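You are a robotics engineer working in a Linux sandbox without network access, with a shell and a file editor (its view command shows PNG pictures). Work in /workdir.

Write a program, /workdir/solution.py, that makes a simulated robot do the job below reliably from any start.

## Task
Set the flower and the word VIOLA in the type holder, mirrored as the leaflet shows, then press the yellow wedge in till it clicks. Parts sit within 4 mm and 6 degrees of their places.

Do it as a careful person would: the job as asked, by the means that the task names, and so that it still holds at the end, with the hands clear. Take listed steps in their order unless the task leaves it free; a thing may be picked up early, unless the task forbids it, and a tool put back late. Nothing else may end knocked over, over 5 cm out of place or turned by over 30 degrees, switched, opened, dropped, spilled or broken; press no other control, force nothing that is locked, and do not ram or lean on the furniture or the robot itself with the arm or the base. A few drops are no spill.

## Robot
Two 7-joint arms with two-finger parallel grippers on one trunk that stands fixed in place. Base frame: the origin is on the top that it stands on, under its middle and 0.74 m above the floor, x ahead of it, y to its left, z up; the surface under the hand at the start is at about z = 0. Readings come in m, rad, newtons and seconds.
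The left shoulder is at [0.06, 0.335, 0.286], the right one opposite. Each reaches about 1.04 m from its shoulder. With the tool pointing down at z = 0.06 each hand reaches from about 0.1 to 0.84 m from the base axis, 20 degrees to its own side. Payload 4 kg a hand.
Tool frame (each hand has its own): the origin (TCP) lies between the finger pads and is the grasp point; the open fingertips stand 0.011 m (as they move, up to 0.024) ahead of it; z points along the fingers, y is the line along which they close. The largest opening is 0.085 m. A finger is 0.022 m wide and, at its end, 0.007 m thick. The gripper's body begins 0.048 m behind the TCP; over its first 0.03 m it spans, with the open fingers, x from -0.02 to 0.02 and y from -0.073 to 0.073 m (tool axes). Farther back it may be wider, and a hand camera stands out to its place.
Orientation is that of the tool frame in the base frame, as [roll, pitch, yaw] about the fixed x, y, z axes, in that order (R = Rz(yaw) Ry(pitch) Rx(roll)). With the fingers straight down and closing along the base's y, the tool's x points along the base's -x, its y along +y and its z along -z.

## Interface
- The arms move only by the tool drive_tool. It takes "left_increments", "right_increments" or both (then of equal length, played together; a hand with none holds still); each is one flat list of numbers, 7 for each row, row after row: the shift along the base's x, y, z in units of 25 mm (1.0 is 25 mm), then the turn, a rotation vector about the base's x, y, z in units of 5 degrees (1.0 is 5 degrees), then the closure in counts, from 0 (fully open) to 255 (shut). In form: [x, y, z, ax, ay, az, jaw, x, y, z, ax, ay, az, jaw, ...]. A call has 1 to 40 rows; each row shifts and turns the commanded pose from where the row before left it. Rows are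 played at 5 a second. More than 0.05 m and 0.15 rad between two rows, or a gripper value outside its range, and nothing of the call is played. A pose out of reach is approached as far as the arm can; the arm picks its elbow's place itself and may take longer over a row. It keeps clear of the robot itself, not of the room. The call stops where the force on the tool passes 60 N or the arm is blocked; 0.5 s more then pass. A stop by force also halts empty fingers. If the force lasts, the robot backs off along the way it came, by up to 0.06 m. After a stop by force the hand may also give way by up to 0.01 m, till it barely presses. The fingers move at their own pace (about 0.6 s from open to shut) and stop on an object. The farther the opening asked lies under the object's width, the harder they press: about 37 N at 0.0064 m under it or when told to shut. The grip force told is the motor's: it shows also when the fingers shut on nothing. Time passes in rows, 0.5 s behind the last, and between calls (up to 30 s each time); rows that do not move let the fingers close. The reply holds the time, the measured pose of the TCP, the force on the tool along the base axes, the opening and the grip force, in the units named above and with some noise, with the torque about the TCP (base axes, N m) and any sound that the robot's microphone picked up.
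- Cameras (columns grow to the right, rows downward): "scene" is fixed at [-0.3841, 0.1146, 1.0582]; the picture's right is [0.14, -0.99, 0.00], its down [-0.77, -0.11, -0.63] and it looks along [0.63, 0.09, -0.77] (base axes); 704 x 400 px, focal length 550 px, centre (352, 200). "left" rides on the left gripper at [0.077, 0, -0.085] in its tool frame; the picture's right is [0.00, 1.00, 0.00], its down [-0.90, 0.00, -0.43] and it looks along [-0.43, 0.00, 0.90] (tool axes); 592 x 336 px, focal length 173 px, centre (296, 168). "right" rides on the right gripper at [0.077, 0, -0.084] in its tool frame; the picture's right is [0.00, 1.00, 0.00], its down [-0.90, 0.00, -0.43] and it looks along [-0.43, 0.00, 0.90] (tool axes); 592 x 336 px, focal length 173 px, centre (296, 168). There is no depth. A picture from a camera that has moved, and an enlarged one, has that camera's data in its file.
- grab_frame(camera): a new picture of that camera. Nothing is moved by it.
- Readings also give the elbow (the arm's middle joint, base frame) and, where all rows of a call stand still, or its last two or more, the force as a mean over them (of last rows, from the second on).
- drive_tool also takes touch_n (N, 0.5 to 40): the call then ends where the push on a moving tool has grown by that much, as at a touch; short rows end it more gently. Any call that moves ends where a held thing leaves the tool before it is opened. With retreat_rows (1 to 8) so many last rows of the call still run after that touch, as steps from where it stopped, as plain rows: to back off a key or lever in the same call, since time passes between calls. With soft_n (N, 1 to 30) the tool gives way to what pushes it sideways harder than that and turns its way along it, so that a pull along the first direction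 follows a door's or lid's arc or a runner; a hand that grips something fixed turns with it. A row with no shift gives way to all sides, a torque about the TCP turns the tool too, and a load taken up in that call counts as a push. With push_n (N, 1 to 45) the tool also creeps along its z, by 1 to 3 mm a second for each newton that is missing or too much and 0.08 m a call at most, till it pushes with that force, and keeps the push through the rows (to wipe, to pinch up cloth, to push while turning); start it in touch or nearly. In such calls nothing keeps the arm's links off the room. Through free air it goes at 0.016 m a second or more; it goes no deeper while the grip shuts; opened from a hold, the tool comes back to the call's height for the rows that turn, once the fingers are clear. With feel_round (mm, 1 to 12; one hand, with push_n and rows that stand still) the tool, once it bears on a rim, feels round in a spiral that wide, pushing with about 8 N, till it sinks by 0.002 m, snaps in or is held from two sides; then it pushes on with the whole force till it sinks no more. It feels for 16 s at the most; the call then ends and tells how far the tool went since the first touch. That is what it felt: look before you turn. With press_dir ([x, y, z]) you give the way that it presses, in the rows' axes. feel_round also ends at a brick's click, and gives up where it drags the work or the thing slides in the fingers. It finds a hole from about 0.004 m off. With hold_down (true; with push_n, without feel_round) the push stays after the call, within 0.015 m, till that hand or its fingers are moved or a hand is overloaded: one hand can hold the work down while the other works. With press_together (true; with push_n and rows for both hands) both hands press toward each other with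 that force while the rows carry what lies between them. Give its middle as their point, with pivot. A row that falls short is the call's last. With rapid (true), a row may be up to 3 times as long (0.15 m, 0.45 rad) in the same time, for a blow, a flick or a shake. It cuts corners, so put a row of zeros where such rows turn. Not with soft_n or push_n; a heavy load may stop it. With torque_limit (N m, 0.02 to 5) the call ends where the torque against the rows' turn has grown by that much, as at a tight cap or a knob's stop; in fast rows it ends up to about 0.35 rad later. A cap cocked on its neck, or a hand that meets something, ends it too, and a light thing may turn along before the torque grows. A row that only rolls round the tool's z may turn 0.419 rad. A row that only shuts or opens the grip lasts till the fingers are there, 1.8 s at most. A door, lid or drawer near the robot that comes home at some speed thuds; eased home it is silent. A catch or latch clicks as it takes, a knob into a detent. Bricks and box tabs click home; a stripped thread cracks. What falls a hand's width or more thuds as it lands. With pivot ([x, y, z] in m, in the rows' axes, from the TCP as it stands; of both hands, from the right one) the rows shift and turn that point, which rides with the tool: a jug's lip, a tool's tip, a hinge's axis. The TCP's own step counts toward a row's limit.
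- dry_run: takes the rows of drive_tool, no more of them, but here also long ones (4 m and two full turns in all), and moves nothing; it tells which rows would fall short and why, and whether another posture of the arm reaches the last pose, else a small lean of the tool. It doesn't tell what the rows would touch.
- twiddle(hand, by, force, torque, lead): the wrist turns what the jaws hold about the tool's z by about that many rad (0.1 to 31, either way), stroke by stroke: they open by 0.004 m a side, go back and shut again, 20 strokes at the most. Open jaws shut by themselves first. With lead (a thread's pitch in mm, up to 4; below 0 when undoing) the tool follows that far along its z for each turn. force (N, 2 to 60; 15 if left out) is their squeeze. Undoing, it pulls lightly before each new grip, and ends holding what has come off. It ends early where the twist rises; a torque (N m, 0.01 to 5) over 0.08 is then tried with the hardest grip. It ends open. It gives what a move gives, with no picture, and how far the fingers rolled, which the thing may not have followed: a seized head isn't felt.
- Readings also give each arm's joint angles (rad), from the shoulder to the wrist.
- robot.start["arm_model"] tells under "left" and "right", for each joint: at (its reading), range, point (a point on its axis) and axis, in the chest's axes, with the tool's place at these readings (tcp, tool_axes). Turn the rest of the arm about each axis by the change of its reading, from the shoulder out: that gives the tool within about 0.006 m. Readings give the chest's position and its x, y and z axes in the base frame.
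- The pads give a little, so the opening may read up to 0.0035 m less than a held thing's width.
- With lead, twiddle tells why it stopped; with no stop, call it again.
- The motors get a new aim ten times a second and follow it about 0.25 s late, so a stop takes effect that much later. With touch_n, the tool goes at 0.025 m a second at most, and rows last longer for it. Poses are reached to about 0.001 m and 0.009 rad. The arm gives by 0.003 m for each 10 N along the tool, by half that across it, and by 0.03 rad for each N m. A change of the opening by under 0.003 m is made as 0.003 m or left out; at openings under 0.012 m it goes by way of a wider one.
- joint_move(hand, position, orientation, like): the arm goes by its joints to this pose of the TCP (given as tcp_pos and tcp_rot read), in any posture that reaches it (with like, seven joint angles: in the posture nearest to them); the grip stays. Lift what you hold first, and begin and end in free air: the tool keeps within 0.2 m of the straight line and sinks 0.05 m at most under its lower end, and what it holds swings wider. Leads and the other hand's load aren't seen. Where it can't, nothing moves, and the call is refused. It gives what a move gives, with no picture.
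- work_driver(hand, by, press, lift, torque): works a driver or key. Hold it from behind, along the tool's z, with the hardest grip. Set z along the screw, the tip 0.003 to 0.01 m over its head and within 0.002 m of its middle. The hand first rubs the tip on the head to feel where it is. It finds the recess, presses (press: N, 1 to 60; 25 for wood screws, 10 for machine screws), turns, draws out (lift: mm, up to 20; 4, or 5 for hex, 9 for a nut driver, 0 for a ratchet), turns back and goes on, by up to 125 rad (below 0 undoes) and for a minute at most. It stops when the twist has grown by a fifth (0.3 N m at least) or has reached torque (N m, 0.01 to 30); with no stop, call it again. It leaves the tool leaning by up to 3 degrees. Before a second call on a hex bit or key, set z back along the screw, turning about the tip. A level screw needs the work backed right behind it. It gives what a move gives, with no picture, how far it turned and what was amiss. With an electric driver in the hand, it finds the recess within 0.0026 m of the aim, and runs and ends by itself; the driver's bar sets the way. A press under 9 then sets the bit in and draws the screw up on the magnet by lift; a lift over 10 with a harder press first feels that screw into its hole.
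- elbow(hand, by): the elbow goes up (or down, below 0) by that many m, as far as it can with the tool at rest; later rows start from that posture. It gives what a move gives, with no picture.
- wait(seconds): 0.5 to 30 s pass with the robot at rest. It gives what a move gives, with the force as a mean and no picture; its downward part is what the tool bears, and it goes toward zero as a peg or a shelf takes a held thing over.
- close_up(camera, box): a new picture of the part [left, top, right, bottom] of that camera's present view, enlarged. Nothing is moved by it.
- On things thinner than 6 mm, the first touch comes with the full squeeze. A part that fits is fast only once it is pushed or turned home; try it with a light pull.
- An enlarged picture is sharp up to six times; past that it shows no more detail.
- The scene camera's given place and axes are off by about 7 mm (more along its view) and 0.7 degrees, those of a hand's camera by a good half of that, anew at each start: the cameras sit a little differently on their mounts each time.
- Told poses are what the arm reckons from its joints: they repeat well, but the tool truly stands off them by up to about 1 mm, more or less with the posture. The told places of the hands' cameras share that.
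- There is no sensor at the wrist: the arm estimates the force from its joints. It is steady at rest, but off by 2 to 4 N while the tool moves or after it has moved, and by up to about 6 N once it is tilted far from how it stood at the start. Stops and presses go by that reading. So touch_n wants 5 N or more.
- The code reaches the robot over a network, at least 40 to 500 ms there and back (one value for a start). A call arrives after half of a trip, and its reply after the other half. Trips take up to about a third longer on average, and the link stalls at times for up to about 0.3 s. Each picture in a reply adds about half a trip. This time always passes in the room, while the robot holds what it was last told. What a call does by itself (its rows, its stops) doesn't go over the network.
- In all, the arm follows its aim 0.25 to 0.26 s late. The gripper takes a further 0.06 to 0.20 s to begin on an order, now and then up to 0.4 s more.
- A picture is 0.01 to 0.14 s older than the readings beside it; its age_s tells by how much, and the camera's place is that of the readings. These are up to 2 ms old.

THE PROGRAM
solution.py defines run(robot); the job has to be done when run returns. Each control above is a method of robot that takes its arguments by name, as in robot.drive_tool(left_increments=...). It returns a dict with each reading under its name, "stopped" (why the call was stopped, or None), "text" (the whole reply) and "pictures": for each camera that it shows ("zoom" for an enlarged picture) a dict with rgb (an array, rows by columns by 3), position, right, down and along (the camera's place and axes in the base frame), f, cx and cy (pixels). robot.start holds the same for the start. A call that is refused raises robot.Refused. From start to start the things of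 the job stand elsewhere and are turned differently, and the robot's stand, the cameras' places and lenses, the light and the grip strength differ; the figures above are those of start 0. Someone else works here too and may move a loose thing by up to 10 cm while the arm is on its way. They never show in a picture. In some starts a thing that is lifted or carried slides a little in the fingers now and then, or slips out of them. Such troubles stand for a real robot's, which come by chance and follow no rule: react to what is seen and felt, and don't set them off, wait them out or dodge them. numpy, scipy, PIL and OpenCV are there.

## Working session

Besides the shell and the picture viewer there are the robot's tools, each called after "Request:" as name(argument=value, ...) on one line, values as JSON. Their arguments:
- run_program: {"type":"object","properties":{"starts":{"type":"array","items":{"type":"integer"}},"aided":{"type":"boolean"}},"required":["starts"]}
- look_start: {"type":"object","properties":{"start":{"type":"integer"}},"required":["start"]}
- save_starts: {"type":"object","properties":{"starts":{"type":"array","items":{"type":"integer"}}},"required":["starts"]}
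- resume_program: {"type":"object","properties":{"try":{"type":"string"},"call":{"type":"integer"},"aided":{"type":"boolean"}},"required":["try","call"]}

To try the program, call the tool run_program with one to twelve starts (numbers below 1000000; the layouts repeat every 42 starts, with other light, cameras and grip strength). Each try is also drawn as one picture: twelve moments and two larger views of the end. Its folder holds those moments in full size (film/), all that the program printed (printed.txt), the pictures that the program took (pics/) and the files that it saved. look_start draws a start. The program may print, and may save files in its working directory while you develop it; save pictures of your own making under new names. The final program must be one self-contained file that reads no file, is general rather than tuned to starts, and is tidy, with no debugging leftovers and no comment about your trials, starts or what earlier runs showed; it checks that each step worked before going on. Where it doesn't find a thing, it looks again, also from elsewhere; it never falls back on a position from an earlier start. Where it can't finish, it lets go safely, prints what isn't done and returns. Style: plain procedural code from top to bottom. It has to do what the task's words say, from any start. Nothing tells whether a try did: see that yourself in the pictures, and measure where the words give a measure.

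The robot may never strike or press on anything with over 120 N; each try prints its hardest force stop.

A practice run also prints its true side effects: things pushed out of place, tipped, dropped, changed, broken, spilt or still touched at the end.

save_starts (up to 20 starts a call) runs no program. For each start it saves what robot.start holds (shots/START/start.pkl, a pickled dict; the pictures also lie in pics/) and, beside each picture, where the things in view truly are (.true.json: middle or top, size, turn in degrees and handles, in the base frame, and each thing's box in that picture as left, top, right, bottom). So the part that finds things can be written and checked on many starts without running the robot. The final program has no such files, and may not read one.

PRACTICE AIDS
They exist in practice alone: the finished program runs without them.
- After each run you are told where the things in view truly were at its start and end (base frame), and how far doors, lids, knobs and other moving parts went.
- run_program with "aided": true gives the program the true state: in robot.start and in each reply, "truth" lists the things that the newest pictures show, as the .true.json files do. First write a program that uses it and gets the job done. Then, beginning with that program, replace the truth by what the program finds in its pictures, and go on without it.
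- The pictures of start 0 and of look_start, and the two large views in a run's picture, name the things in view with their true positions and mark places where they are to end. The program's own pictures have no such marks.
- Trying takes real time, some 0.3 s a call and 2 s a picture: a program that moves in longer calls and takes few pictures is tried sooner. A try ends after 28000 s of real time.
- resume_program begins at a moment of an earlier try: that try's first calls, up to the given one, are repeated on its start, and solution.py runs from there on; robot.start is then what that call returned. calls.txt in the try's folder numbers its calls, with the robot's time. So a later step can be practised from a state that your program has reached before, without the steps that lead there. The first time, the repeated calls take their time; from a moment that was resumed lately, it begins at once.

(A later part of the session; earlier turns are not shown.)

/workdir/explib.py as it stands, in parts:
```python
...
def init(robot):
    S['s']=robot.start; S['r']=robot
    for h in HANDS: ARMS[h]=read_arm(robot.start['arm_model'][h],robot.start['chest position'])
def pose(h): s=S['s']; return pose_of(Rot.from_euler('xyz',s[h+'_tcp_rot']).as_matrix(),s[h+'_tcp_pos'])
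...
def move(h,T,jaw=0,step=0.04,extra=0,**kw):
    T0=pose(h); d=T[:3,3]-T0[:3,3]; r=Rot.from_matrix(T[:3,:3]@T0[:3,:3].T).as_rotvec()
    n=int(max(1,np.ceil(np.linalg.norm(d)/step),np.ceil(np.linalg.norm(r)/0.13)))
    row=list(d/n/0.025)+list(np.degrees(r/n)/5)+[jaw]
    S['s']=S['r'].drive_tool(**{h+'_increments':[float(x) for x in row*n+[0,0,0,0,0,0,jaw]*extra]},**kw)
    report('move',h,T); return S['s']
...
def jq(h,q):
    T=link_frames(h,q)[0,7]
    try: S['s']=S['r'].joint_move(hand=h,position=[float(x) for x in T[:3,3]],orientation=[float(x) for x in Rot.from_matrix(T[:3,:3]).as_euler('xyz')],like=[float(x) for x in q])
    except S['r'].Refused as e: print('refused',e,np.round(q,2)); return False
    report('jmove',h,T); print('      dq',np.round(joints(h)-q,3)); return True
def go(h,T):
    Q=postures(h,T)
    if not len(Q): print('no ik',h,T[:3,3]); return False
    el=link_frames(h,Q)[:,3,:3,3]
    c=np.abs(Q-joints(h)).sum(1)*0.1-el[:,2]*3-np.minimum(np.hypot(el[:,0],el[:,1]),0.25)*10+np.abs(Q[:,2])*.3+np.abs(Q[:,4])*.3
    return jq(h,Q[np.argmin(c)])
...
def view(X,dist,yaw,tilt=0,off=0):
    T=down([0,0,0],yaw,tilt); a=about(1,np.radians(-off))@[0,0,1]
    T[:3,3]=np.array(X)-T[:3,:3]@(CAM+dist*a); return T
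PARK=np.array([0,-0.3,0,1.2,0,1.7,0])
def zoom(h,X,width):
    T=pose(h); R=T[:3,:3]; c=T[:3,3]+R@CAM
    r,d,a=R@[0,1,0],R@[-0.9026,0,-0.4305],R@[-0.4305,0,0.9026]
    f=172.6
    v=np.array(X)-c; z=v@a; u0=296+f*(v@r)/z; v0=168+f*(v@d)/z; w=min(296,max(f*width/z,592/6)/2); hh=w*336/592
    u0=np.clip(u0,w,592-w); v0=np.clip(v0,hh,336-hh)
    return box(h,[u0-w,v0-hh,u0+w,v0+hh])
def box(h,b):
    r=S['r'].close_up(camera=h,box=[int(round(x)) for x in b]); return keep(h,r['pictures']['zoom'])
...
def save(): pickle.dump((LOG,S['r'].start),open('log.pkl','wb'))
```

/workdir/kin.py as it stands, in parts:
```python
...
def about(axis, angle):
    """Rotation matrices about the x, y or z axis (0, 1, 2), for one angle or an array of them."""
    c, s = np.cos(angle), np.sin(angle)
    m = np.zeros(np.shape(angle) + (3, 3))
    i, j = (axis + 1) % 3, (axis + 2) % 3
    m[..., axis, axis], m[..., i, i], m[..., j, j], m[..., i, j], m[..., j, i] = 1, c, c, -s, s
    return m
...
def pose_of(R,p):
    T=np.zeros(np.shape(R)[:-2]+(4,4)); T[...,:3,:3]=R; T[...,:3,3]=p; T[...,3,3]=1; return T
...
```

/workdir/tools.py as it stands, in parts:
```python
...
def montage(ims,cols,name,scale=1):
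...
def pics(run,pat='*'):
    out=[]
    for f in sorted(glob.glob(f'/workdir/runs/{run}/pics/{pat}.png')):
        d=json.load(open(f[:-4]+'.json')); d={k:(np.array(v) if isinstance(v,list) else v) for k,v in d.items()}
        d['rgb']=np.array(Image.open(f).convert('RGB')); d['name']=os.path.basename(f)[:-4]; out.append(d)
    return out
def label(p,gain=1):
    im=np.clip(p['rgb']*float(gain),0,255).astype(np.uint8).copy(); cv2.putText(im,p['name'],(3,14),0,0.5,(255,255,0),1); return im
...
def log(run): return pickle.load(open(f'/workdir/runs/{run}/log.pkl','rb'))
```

View /workdir/tmp/m1.png

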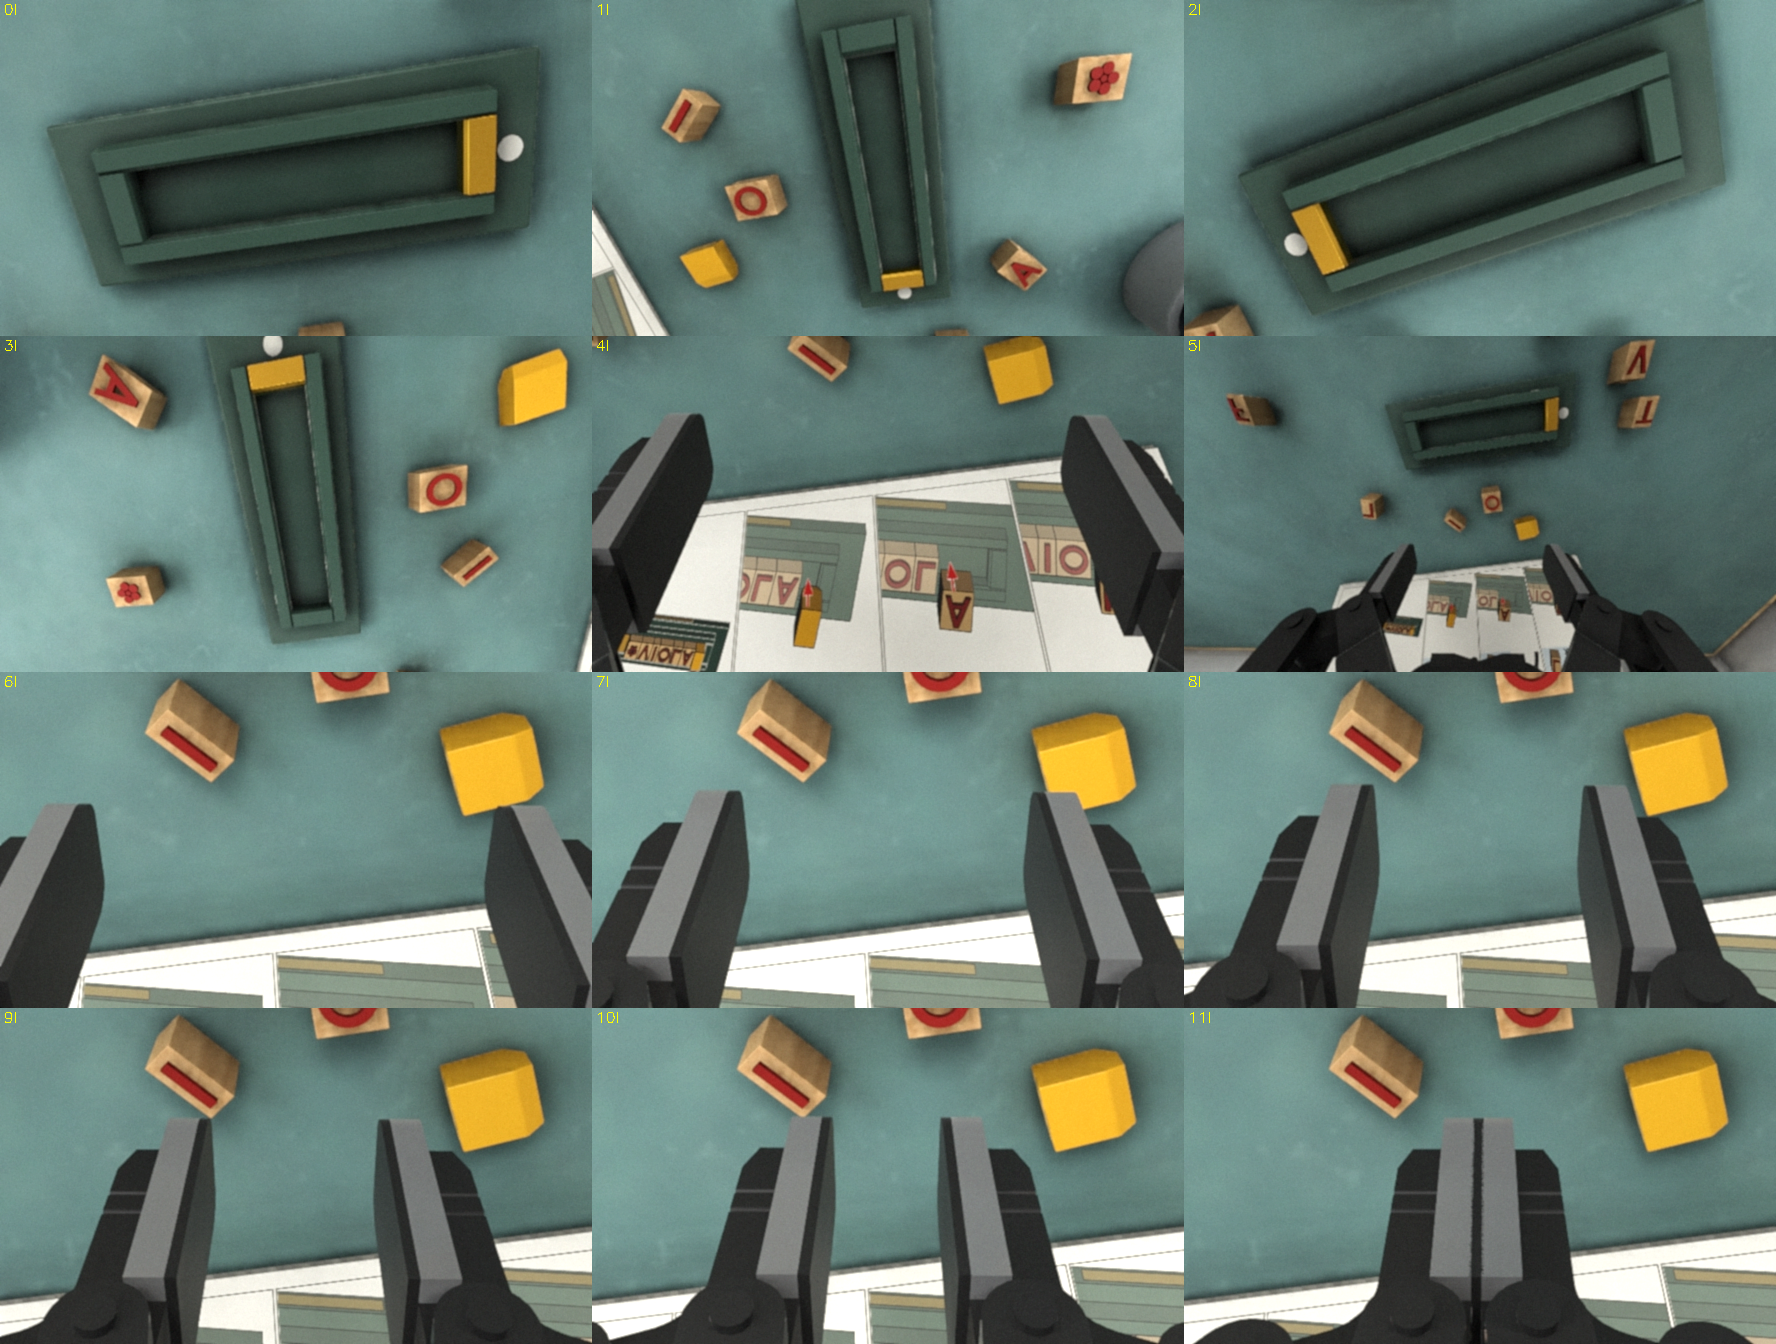

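View /workdir/tmp/m2.png

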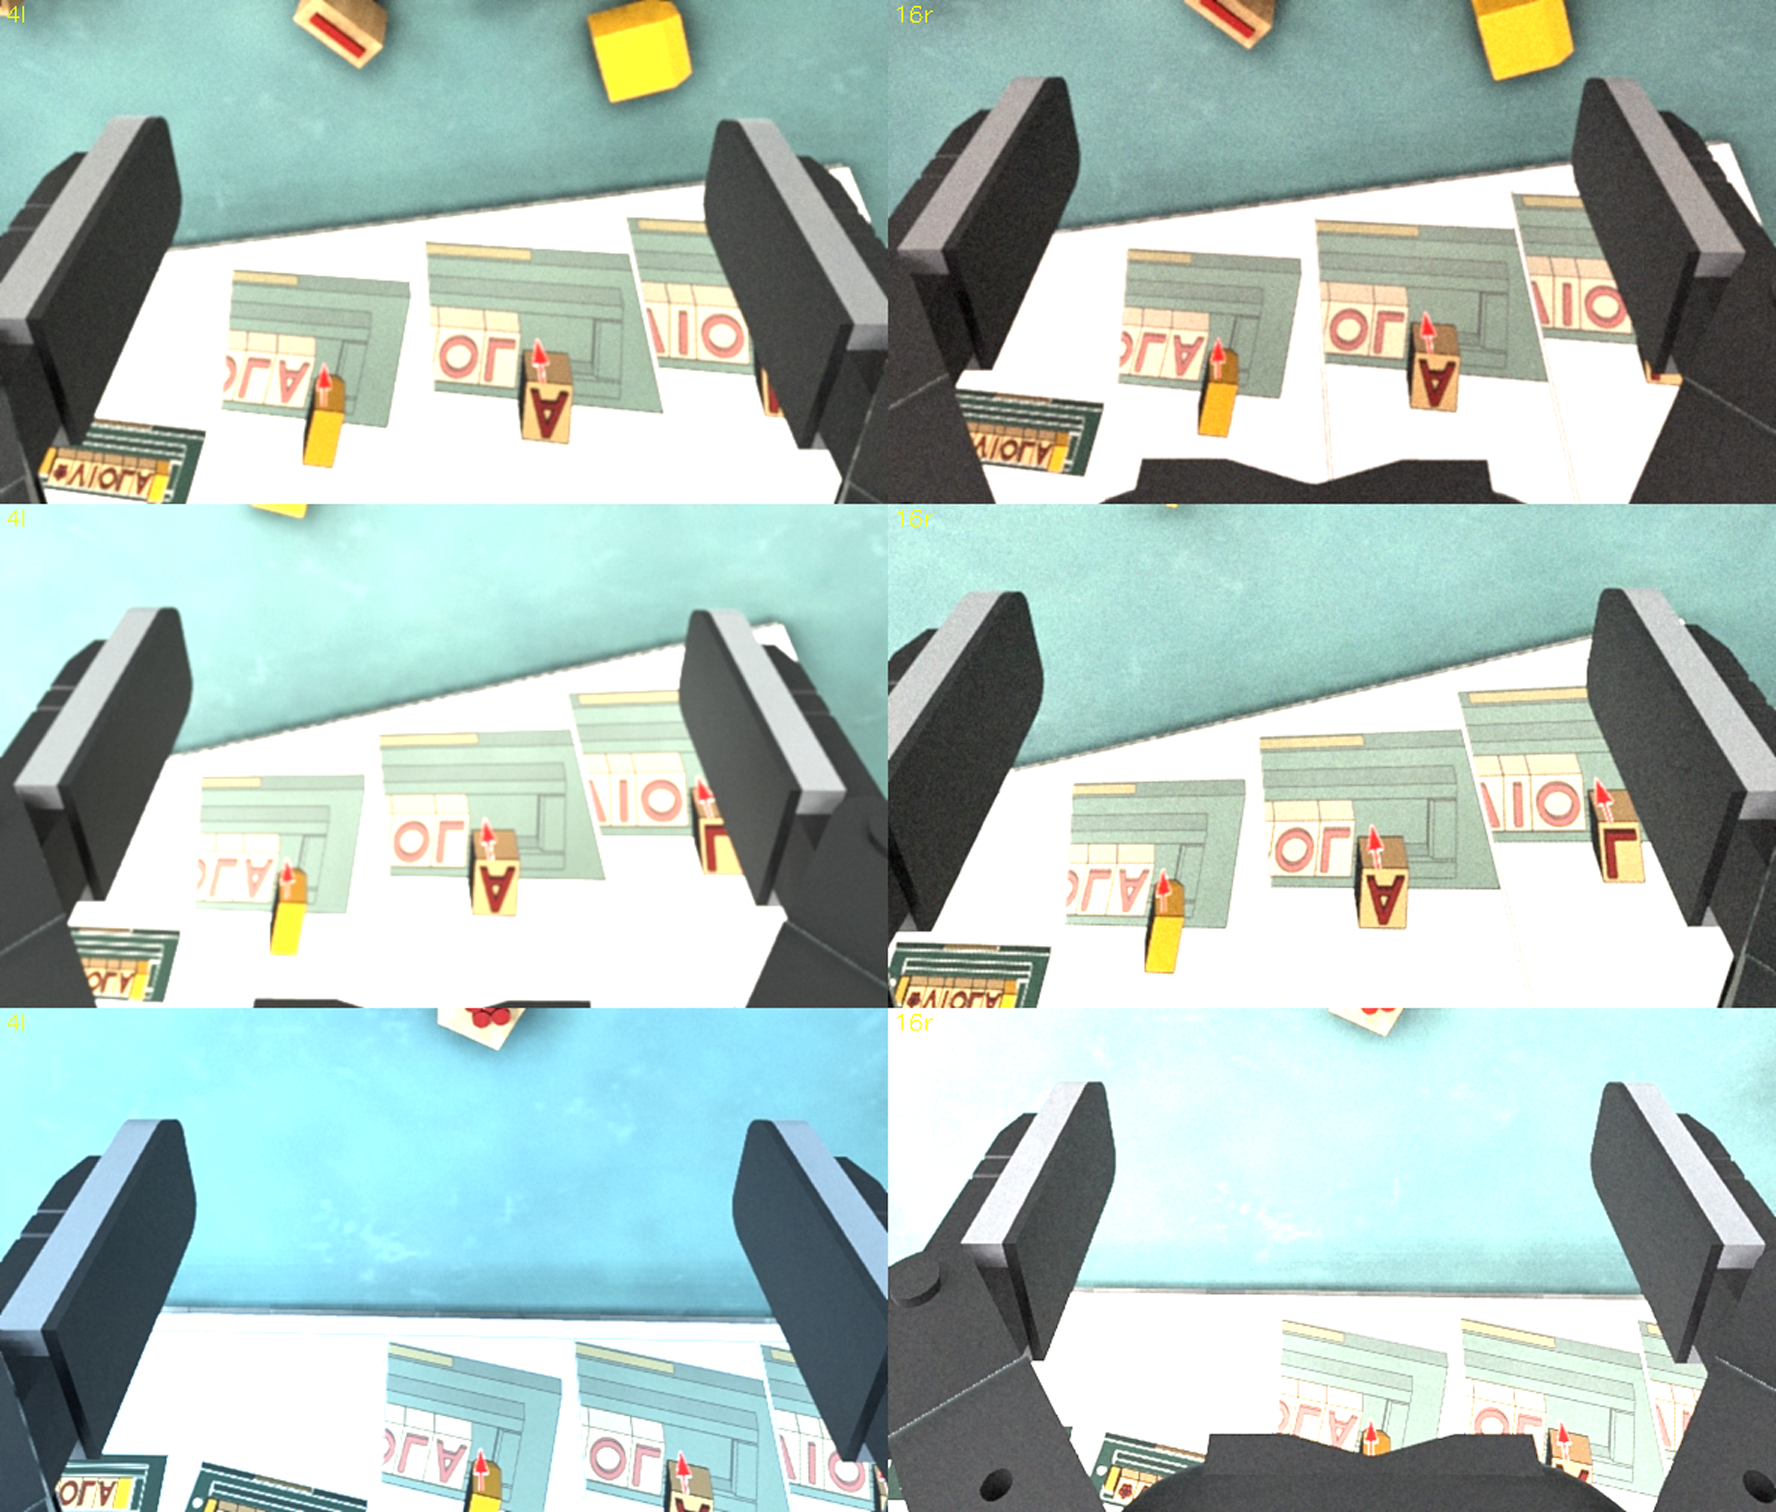

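```bash
cd /workdir; cat > calib.py <<'E'
from tools import *
from kin import *
from scipy.optimize import least_squares
from scipy import ndimage as ndi
np.set_printoptions(precision=2,suppress=True,linewidth=170)
def camT(p): return pose_of(np.column_stack([p['right'],p['down'],p['along']]),p['position'])
def dT(d): return pose_of(Rot.from_rotvec(d[3:6]).as_matrix(),d[:3])
def pr(p,C,X,fs=1):
    v=(X-C[:3,3])@C[:3,:3]; return np.stack([p['cx']+fs*p['f']*v[...,0]/v[...,2],p['cy']+fs*p['f']*v[...,1]/v[...,2]],-1)
def tf(T,X): return X@T[:3,:3].T+T[:3,3]
def toolT(p):
    s=p['state'];h=p['hand']; return pose_of(Rot.from_euler('xyz',s[h+'_tcp_rot']).as_matrix(),s[h+'_tcp_pos'])
def pieces(a,b,n,trim=0.08):
    t=np.linspace(trim,1-trim,n+1)[:,None]; P=np.array(a)*(1-t)+np.array(b)*t; return np.stack([P[:-1],P[1:]],1)
def measure(p,uv,reach):
    img=p.setdefault('g',np.sqrt(p['rgb'].astype(np.float32)))
    t=uv[:,1]-uv[:,0]; n=np.stack([-t[:,1],t[:,0]],1); n/=np.linalg.norm(n,axis=1)[:,None]
    al=np.linspace(0,1,12); ac=np.arange(-reach-3,reach+3.01,0.5)
    G=(uv[:,0,None,None]+t[:,None,None]*al[None,:,None,None]+n[:,None,None]*ac[None,None,:,None]).astype(np.float32)-0.5
    ins=((G[...,0]>0)&(G[...,0]<591)&(G[...,1]>0)&(G[...,1]<335)).all((1,2))
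    V=cv2.remap(img,G[...,0].reshape(-1,len(ac)),G[...,1].reshape(-1,len(ac)),cv2.INTER_LINEAR).reshape(len(uv),len(al),len(ac),3).mean(1)
    g=np.linalg.norm(ndi.gaussian_filter1d(V,2,axis=1,order=1),axis=2)[:,5:-5]; ac=ac[5:-5]
    k=np.clip(g.argmax(1),1,len(ac)-2); i=np.arange(len(uv)); a,b,c=g[i,k-1],g[i,k],g[i,k+1]
    ok=ins&(b>=a)&(b>=c)&(b>0.04)
    off=ac[k]+0.5*0.5*(a-c)/(a-2*b+c-1e-9)
    return uv.mean(1)+n*off[:,None],n,ok,b
names='xp yp zb xw0 xw1 yo yi zw xs ys xe xd rd zd xb1'.split()
g0=np.array([100,35,12,-78,77,24,16,27,66,14.5,-68,87.5,5,12.5,77])/1000
def holder(g):
    xp,yp,zb,xw0,xw1,yo,yi,zw,xs,ys,xe,xd,rd,zd,xb1=g; E=[];K=[]
    def add(name,a,b,n): E.append(pieces(a,b,n)); K.extend([name]*n)
    for s in (1,-1):
        add('yp',(-xp,s*yp,zb),(xp,s*yp,zb),10); add('xp',(s*xp,-yp,zb),(s*xp,yp,zb),4)
        add('yo',(xw0,s*yo,zw),(xw1,s*yo,zw),8); add('yi',(xe,s*yi,zw),(xs,s*yi,zw),8); add('ys',(xs,s*ys,zw),(xb1,s*ys,zw),2)
    add('xs',(xs,-ys,zw),(xs,ys,zw),4); add('xb1',(xb1,-ys,zw),(xb1,ys,zw),4); add('xw0',(xw0,-yo,zw),(xw0,yo,zw),4); add('xe',(xe,-ys,zw),(xe,ys,zw),3)
    for a in np.arange(12)*np.pi/6:
        c=np.array([xd+rd*np.cos(a),rd*np.sin(a),zd]); t=np.array([-np.sin(a),np.cos(a),0])*0.0006
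        E.append(np.array([[c-t,c+t]])); K.append('dot')
    return np.concatenate(E),np.array(K)
def draw(p,uv,gain=1.5,sc=2):
    im=cv2.resize(label(p,gain),None,fx=sc,fy=sc,interpolation=cv2.INTER_CUBIC)
    for a,b in uv: cv2.line(im,tuple(int(x*sc*16-8) for x in a),tuple(int(x*sc*16-8) for x in b),(255,0,255),1,cv2.LINE_AA,4)
    return im
if __name__=='__main__':
    sets=[];views=[]
    for r,s in enumerate((19,12,17)):
        L,st=log('007_start%d'%s); H=[t for t in st['truth'] if t['name']=='type holder'][0]
        sets.append([*H['centre'][:2],np.radians(H['yaw']),0])
        for c,idx in enumerate(([0,1,2,3],[12,13,14,15])):
            views+=[(L[i],r,2*r+c) for i in idx]
    Hs=np.array(sets); D=np.zeros((6,7))
    HT=lambda h:pose_of(about(2,h[2]),[h[0],h[1],h[3]])
    for c in range(6):
        obs=[]
        for p,r,cc in views:
            if cc!=c: continue
            rgb=p['rgb'].astype(float); m=(rgb[...,0]>1.5*rgb[...,2]+10)&(rgb[...,1]>0.62*rgb[...,0])&(rgb[...,1]>1.5*rgb[...,2])
            n,lab,stt,cen=cv2.connectedComponentsWithStats(m.astype(np.uint8)); X=tf(HT(Hs[r]),np.array([0.0715,0,0.027]))
            u=pr(p,camT(p),X); k=[j for j in range(1,n) if stt[j,4]>200]; k=min(k,key=lambda j:np.linalg.norm(cen[j]-u)); obs.append((p,X,cen[k]+.5))
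        f=least_squares(lambda d:np.concatenate([pr(p,camT(p)@dT(np.r_[d,0,0,0]),X)-u for p,X,u in obs]),np.zeros(3)); D[c,:3]=f.x; print(f.x*1000,f.fun)
    g=g0.copy(); W=np.zeros((len(views),6))
    def unpack(x): return x[:15],x[15:27].reshape(3,4),x[27:69].reshape(6,7),x[69:].reshape(-1,6)
    x=np.r_[g,Hs.ravel(),D.ravel(),W.ravel()]
    def uvs(x):
        g,Hs,D,W=unpack(x); E,K=holder(g)
        return [pr(p,camT(p)@dT(D[c])@dT(W[i]),tf(HT(Hs[r]),E),1+D[c,6]) for i,(p,r,c) in enumerate(views)]
    for it,reach in enumerate((6,5,4,3,2,2,2)):
        M=[measure(v[0],uv,reach) for v,uv in zip(views,uvs(x))]
        def res(x):
            g,Hs,D,W=unpack(x)
            return np.concatenate([(((uv.mean(1)-m)*n).sum(1)*np.minimum(b/0.15,1))[ok]/0.5 for uv,(m,n,ok,b) in zip(uvs(x),M)]+[(g-g0)/(0.002 if it>1 else 0.0005),[(g[7]-0.027)/0.0002],Hs[:,3]/0.001,(D/[.01,.01,.01,.01,.01,.01,0.02 if it>3 else 0.0001]).ravel(),(W/[.0005,.0005,.0005,.0015,.0015,.0015]).ravel()])
        x=least_squares(res,x,loss='soft_l1',x_scale=0.001,max_nfev=8).x
    g,Hs,D,W=unpack(x); print(dict(zip(names,np.round(g*1000,2)))); print((Hs-np.array(sets))*1000); print(D*1000); print(W.std(0)*1000)
    E,K=holder(g)
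    for k in np.unique(K):
        e=np.concatenate([((uv.mean(1)-m)*n).sum(1)[ok&(K==k)] for uv,(m,n,ok,b) in zip(uvs(x),M)]); bb=np.concatenate([b[ok&(K==k)] for m,n,ok,b in M]); print(k,len(e),np.median(np.abs(e)).round(2),np.median(bb).round(2))
    pickle.dump((g,Hs,D,W),open('tmp/cal.pkl','wb'))
    montage([draw(views[i][0],uvs(x)[i],sc=1.6) for i in (0,1,12,19)],2,'tmp/m1.png')
E
time python calib.py
```

```text
[-0.59 -5.5   4.59] [ 0.05  0.67 -0.17 -0.26 -0.27 -0.44  0.39 -0.17]
[ 0.36  1.34 -3.12] [ 0.12  2.23 -1.27  0.41 -1.06 -2.49  2.08 -0.19]
[ 0.59 -5.06 -2.5 ] [ 0.4   3.3  -2.16 -0.18  0.09 -3.42  2.08  0.44]
[3.33 1.41 8.14] [ 0.63  1.31 -1.32 -0.62  0.09 -0.87  0.53  0.08]
[-3.76 -4.02 10.83] [-1.28  4.79 -2.67  0.33 -1.02 -4.73  4.83 -0.42]
[-4.05  0.81 -8.93] [-0.49  3.6  -2.37 -0.05 -0.74 -3.6   3.31 -0.04]
{'xp': np.float64(100.82), 'yp': np.float64(35.39), 'zb': np.float64(7.17), 'xw0': np.float64(-77.61), 'xw1': np.float64(77.02), 'yo': np.float64(23.15), 'yi': np.float64(15.48), 'zw': np.float64(27.0), 'xs': np.float64(64.77), 'ys': np.float64(14.29), 'xe': np.float64(-67.25), 'xd': np.float64(86.21), 'rd': np.float64(5.06), 'zd': np.float64(18.02), 'xb1': np.float64(77.31)}
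[[-1.11 -1.06 -5.46  0.05]
 [-0.78  0.5  -2.32  0.01]
 [-1.1  -0.59  9.96  0.01]]
[[ 0.19 -4.62  5.2  13.33 -2.55 -3.81 23.13]
 [ 1.32 -0.98 -2.34 -0.2  -4.21  0.07 23.69]
 [ 1.32 -6.07 -5.01  2.27 -1.45 -3.07 32.07]
 [ 1.66  1.7   5.53 11.22  6.49  5.39 40.8 ]
 [-1.78 -5.69  4.32 -1.64 -7.65 -3.46 49.42]
 [-2.99 -1.94 -9.73 -1.26 -3.9  -1.18 35.27]]
[0.26 0.29 1.38 0.81 1.36 1.91]
dot 249 0.16 1.51
xb1 89 0.18 1.18
xe 61 0.24 0.66
xp 113 0.51 0.16
xs 86 0.23 1.33
xw0 88 0.2 0.35
yi 277 0.16 0.57
yo 379 0.29 0.61
yp 343 0.72 0.19
ys 94 0.16 1.27
real	0m16.659s
user	0m21.405s
sys	0m0.196s
```

View /workdir/tmp/m1.png

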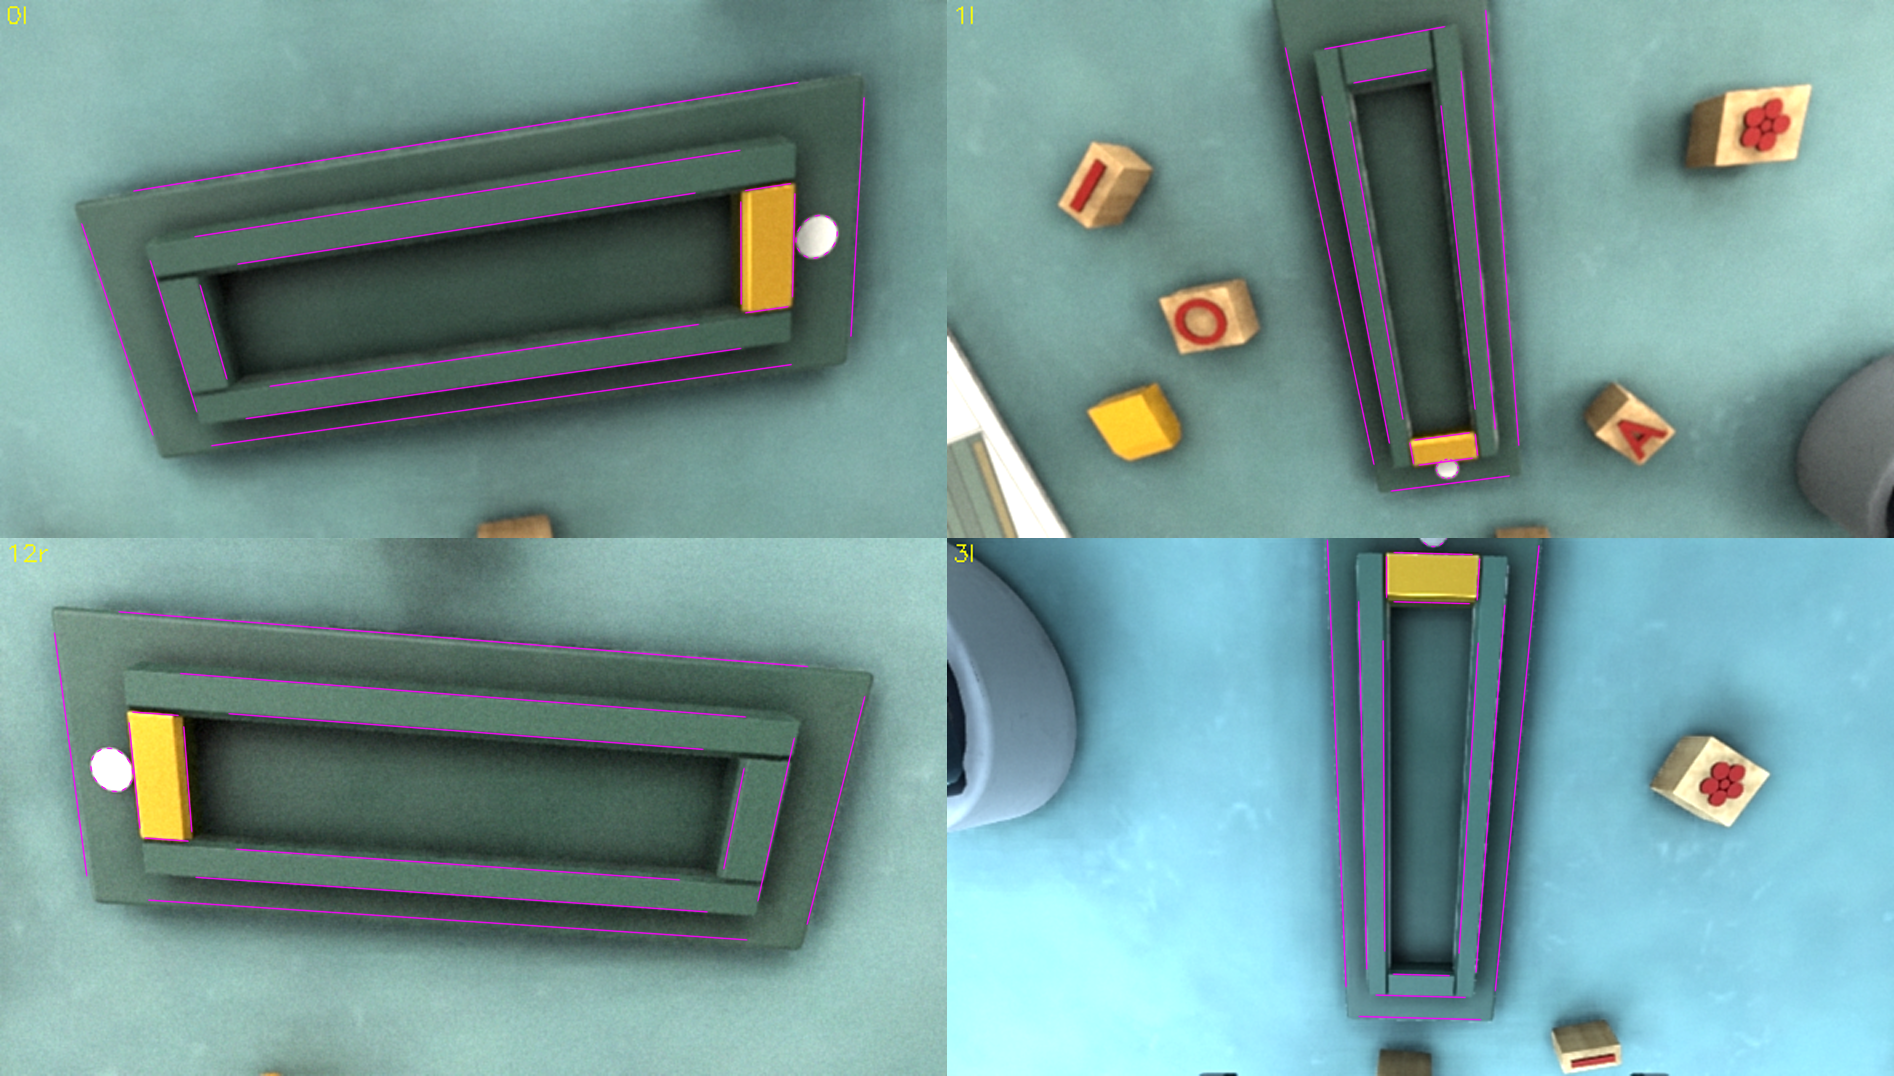

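```bash
cd /workdir; python - <<'E'
import re
s=open('calib.py').read()
s=s.replace("g0=np.array([100,35,12,-78,77,24,16,27,66,14.5,-68,87.5,5,12.5,77])","g0=np.array([100,35,16,-79,79,23.8,15.8,27,67,14.7,-68.5,88.5,5,17,79])")
s=s.replace("    Hs=np.array(sets); D=np.zeros((6,7))","    sets.append([0.153,-0.058,np.radians(-92),0]); views+=[(p,3,6) for p in pics('005_start2') if p['name'][:3] in ('019','027','030','032','034','036','038','037','033','024')]\n    Hs=np.array(sets); D=np.zeros((7,7))")
s=s.replace("for c in range(6):","for c in range(7):").replace("k=min(k,key","\n            if not k: continue\n            k=min(k,key").replace("[0.0715,0,0.027]","[0.073,0,0.027]")
s=s.replace("x[15:27].reshape(3,4),x[27:69].reshape(6,7),x[69:]","x[15:31].reshape(4,4),x[31:80].reshape(7,7),x[80:]")
s=s.replace("(6,5,4,3,2,2,2)","(9,8,6,5,4,3,2,2,2)").replace("0.02 if it>3","0.02 if it>6").replace("(0,1,12,19)","(0,12,25,30)")
s=s.replace("max_nfev=8).x","max_nfev=8).x\n        print(it,x[:15]*1000,x[31:80].reshape(7,7)[:,6]*1000)")
open('calib.py','w').write(s)
E
time python calib.py
```

```text
[-0.6  -4.36  0.57] [ 0.04  0.66 -0.16 -0.26 -0.26 -0.42  0.38 -0.17]
[ 0.37  2.62 -7.24] [ 0.11  2.17 -1.23  0.4  -1.03 -2.42  2.03 -0.19]
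[ 0.61 -3.91 -6.67] [ 0.41  3.31 -2.15 -0.2   0.08 -3.43  2.07  0.46]
[3.4  2.67 4.26] [ 0.62  1.31 -1.3  -0.62  0.08 -0.87  0.54  0.08]
[-3.84 -2.84  6.93] [-1.29  4.81 -2.66  0.33 -1.02 -4.74  4.83 -0.44]
[ -4.14   2.07 -13.19] [-0.48  3.62 -2.39 -0.06 -0.73 -3.62  3.31 -0.05]
[-3.7  -3.05 -3.4 ] [-3.44 -6.1   0.01  2.32  0.63  5.43  0.75  3.54  0.86  7.8   0.32 -4.57  1.39 -8.76]
0 [100.2   35.74  15.83 -79.98  79.    23.98  15.5   27.32  67.35  14.49 -68.37  89.39   5.    18.19  79.85] [ 0.01  0.07 -0.02  0.07 -0.01  0.1  -0.1 ]
1 [100.25  36.03  15.65 -79.9   79.    23.99  15.29  27.46  67.22  14.65 -68.27  89.29   5.07  18.39  80.05] [ 0.    0.03  0.    0.03 -0.03  0.1  -0.09]
2 [100.24  36.03  15.4  -79.79  78.99  23.93  15.43  27.55  67.03  14.64 -68.8   89.3    5.12  18.05  79.89] [ 0.    0.    0.01  0.01  0.    0.01 -0.  ]
3 [ 99.76  35.66  13.58 -79.5   78.88  23.84  15.39  25.51  66.81  14.59 -68.8   88.93   5.12  16.16  79.63] [-0.  0.  0.  0.  0.  0.  0.]
4 [ 99.52  35.35  15.95 -79.3   78.88  23.73  15.43  27.97  66.59  14.55 -68.72  88.67   5.11  18.61  79.37] [ 0.    0.    0.    0.    0.    0.01 -0.  ]
5 [ 99.44  35.46  15.37 -79.16  78.8   23.65  15.58  27.57  66.33  14.52 -68.63  88.47   5.11  18.14  79.13] [ 0.  0.  0.  0.  0.  0. -0.]
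6 [100.31  35.96  14.32 -79.77  79.27  23.81  15.92  26.78  66.83  14.64 -69.17  89.17   5.15  17.18  79.7 ] [0. 0. 0. 0. 0. 0. 0.]
7 [ 99.73  35.84  14.55 -79.31  79.21  23.69  15.87  27.03  66.44  14.56 -68.77  88.59   5.12  17.53  79.24] [13.55 11.45 16.48 18.75 19.15 22.64  6.97]
8 [ 99.64  35.87  14.6  -79.26  79.04  23.67  15.86  27.03  66.39  14.55 -68.72  88.52   5.12  17.54  79.18] [12.79 15.02 19.81 17.56 20.12 27.37  6.78]
{'xp': np.float64(99.64), 'yp': np.float64(35.87), 'zb': np.float64(14.6), 'xw0': np.float64(-79.26), 'xw1': np.float64(79.04), 'yo': np.float64(23.67), 'yi': np.float64(15.86), 'zw': np.float64(27.03), 'xs': np.float64(66.39), 'ys': np.float64(14.55), 'xe': np.float64(-68.72), 'xd': np.float64(88.52), 'rd': np.float64(5.12), 'zd': np.float64(17.54), 'xb1': np.float64(79.18)}
[[-0.96 -1.13 -5.75  0.01]
 [-0.78  0.82 -2.9   0.01]
 [-1.22 -0.67 10.77 -0.  ]
 [-2.08  0.15 -8.99  0.83]]
[[  0.3   -5.84   2.06   2.02  -2.84  -4.01  12.79]
 [  1.49  -1.47  -5.76  -8.73  -4.81  -0.1   15.02]
 [  2.01  -7.23  -7.85  -7.93  -4.82  -3.96  19.81]
 [  1.25  -0.7    4.92  -6.38   8.49   5.8   17.56]
 [ -2.78  -7.18   4.52 -14.84  -3.59  -1.4   20.12]
 [ -3.98  -1.89 -13.32  -6.57  -0.22   0.38  27.37]
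 [ -1.5   -3.13  -8.46   4.64  -1.22  -1.3    6.78]]
[0.19 0.53 0.92 1.66 0.65 1.28]
dot 316 0.22 1.55
xb1 112 0.2 1.17
xe 75 0.18 0.56
xp 163 0.26 0.2
xs 116 0.23 1.32
xw0 116 0.15 0.35
yi 360 0.19 0.53
yo 453 0.35 0.61
yp 346 0.68 0.21
ys 122 0.19 1.35
real	0m33.239s
user	0m42.114s
sys	0m0.288s
```

View /workdir/tmp/m1.png

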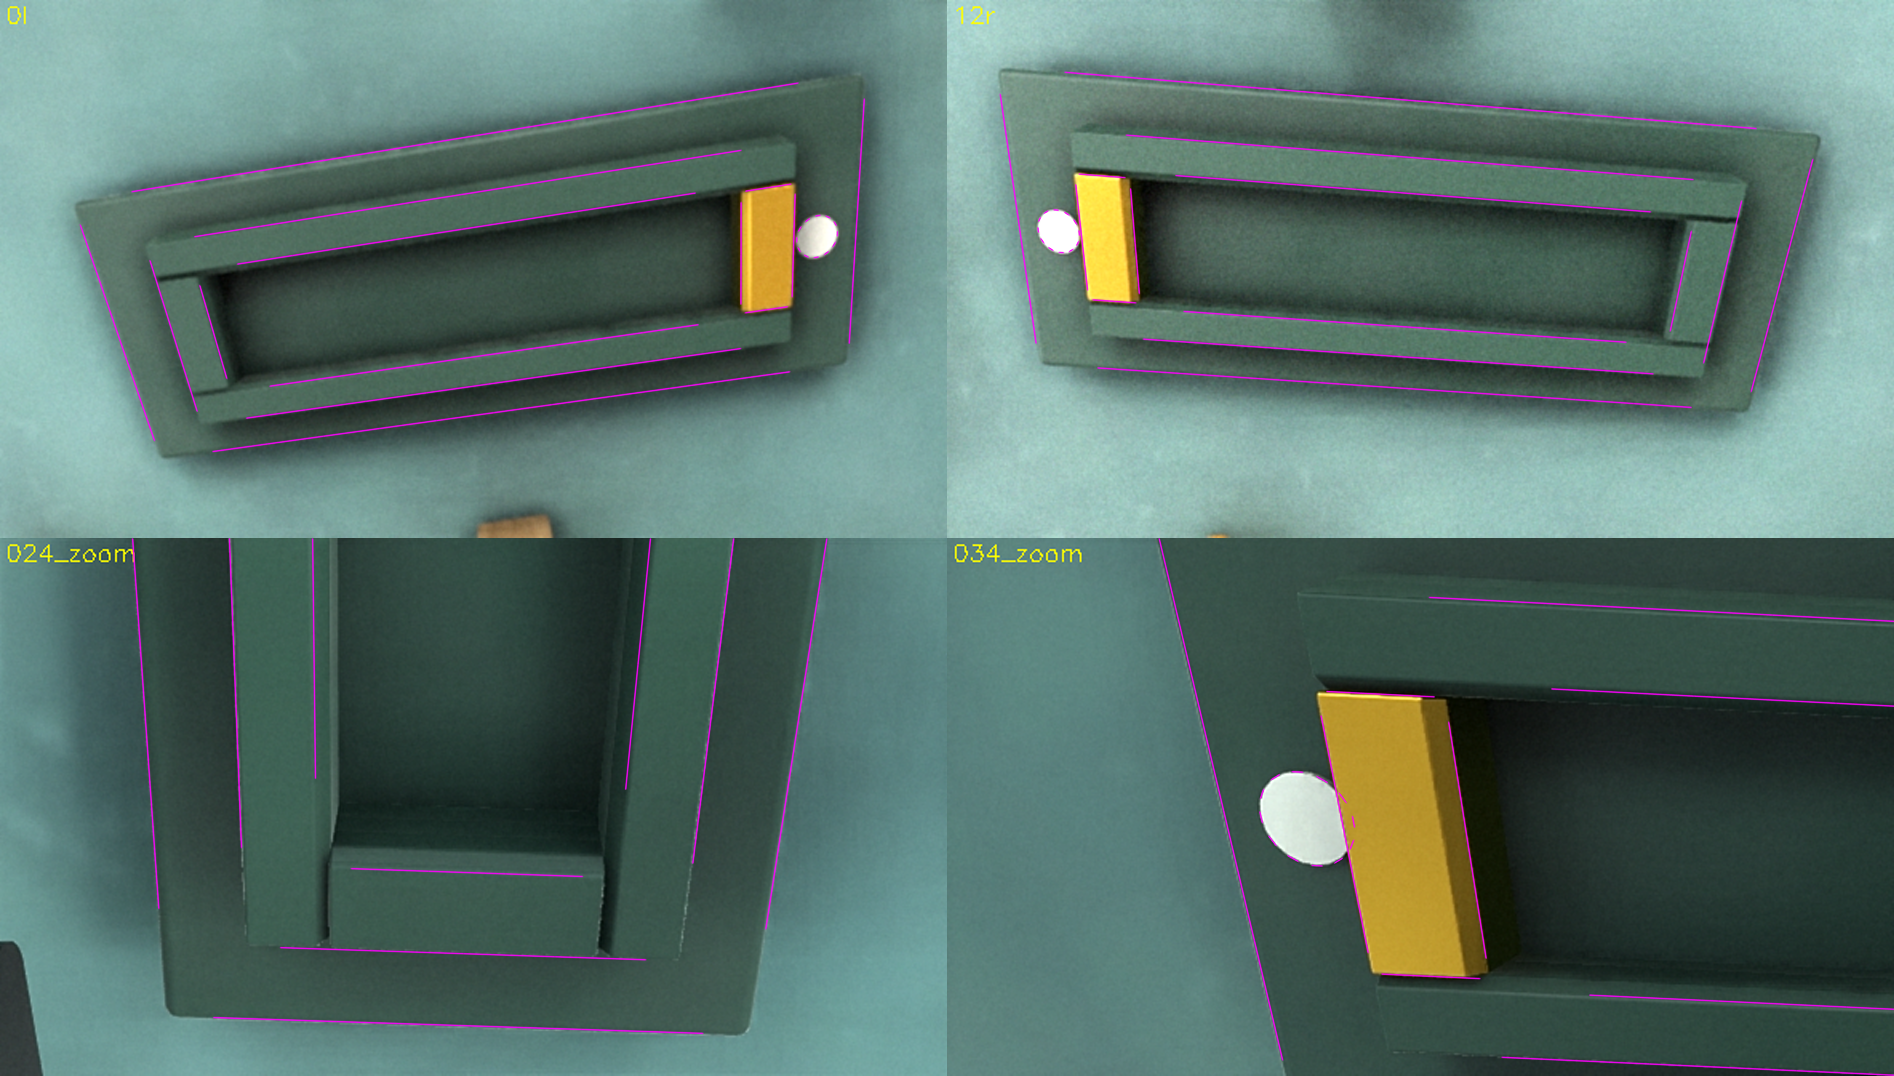

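```bash
cd /workdir; cp explib.py solution.py; cat >> solution.py <<'E'
def run(robot):
    init(robot)
    T={t['name']:t for t in robot.start['truth']}
    H=np.array(T['type holder']['centre']); hy=T['type holder']['yaw']
    try:
      for h,o in (('left','right'),('right','left')):
        jq(o,PARK)
        box(h,[170,180,422,323])
        for yaw,dist,tilt in ((0,0.3,0),(0,0.17,0),(0,0.2,-15),(0,0.2,25),(90,0.19,0),(90,0.3,20),(170,0.28,0),(170,0.17,0),(-90,0.19,0),(-90,0.3,20)):
            if go(h,view(H,dist,yaw,tilt,12)):
                move(h,pose(h),extra=1); zoom(h,H,0.26 if yaw in (0,170) else 0.42)
        go(h,view(H,0.25,0,0,8))
        box(h,[170,180,422,323])
    finally: save()
E
```

```text
(no output)
```

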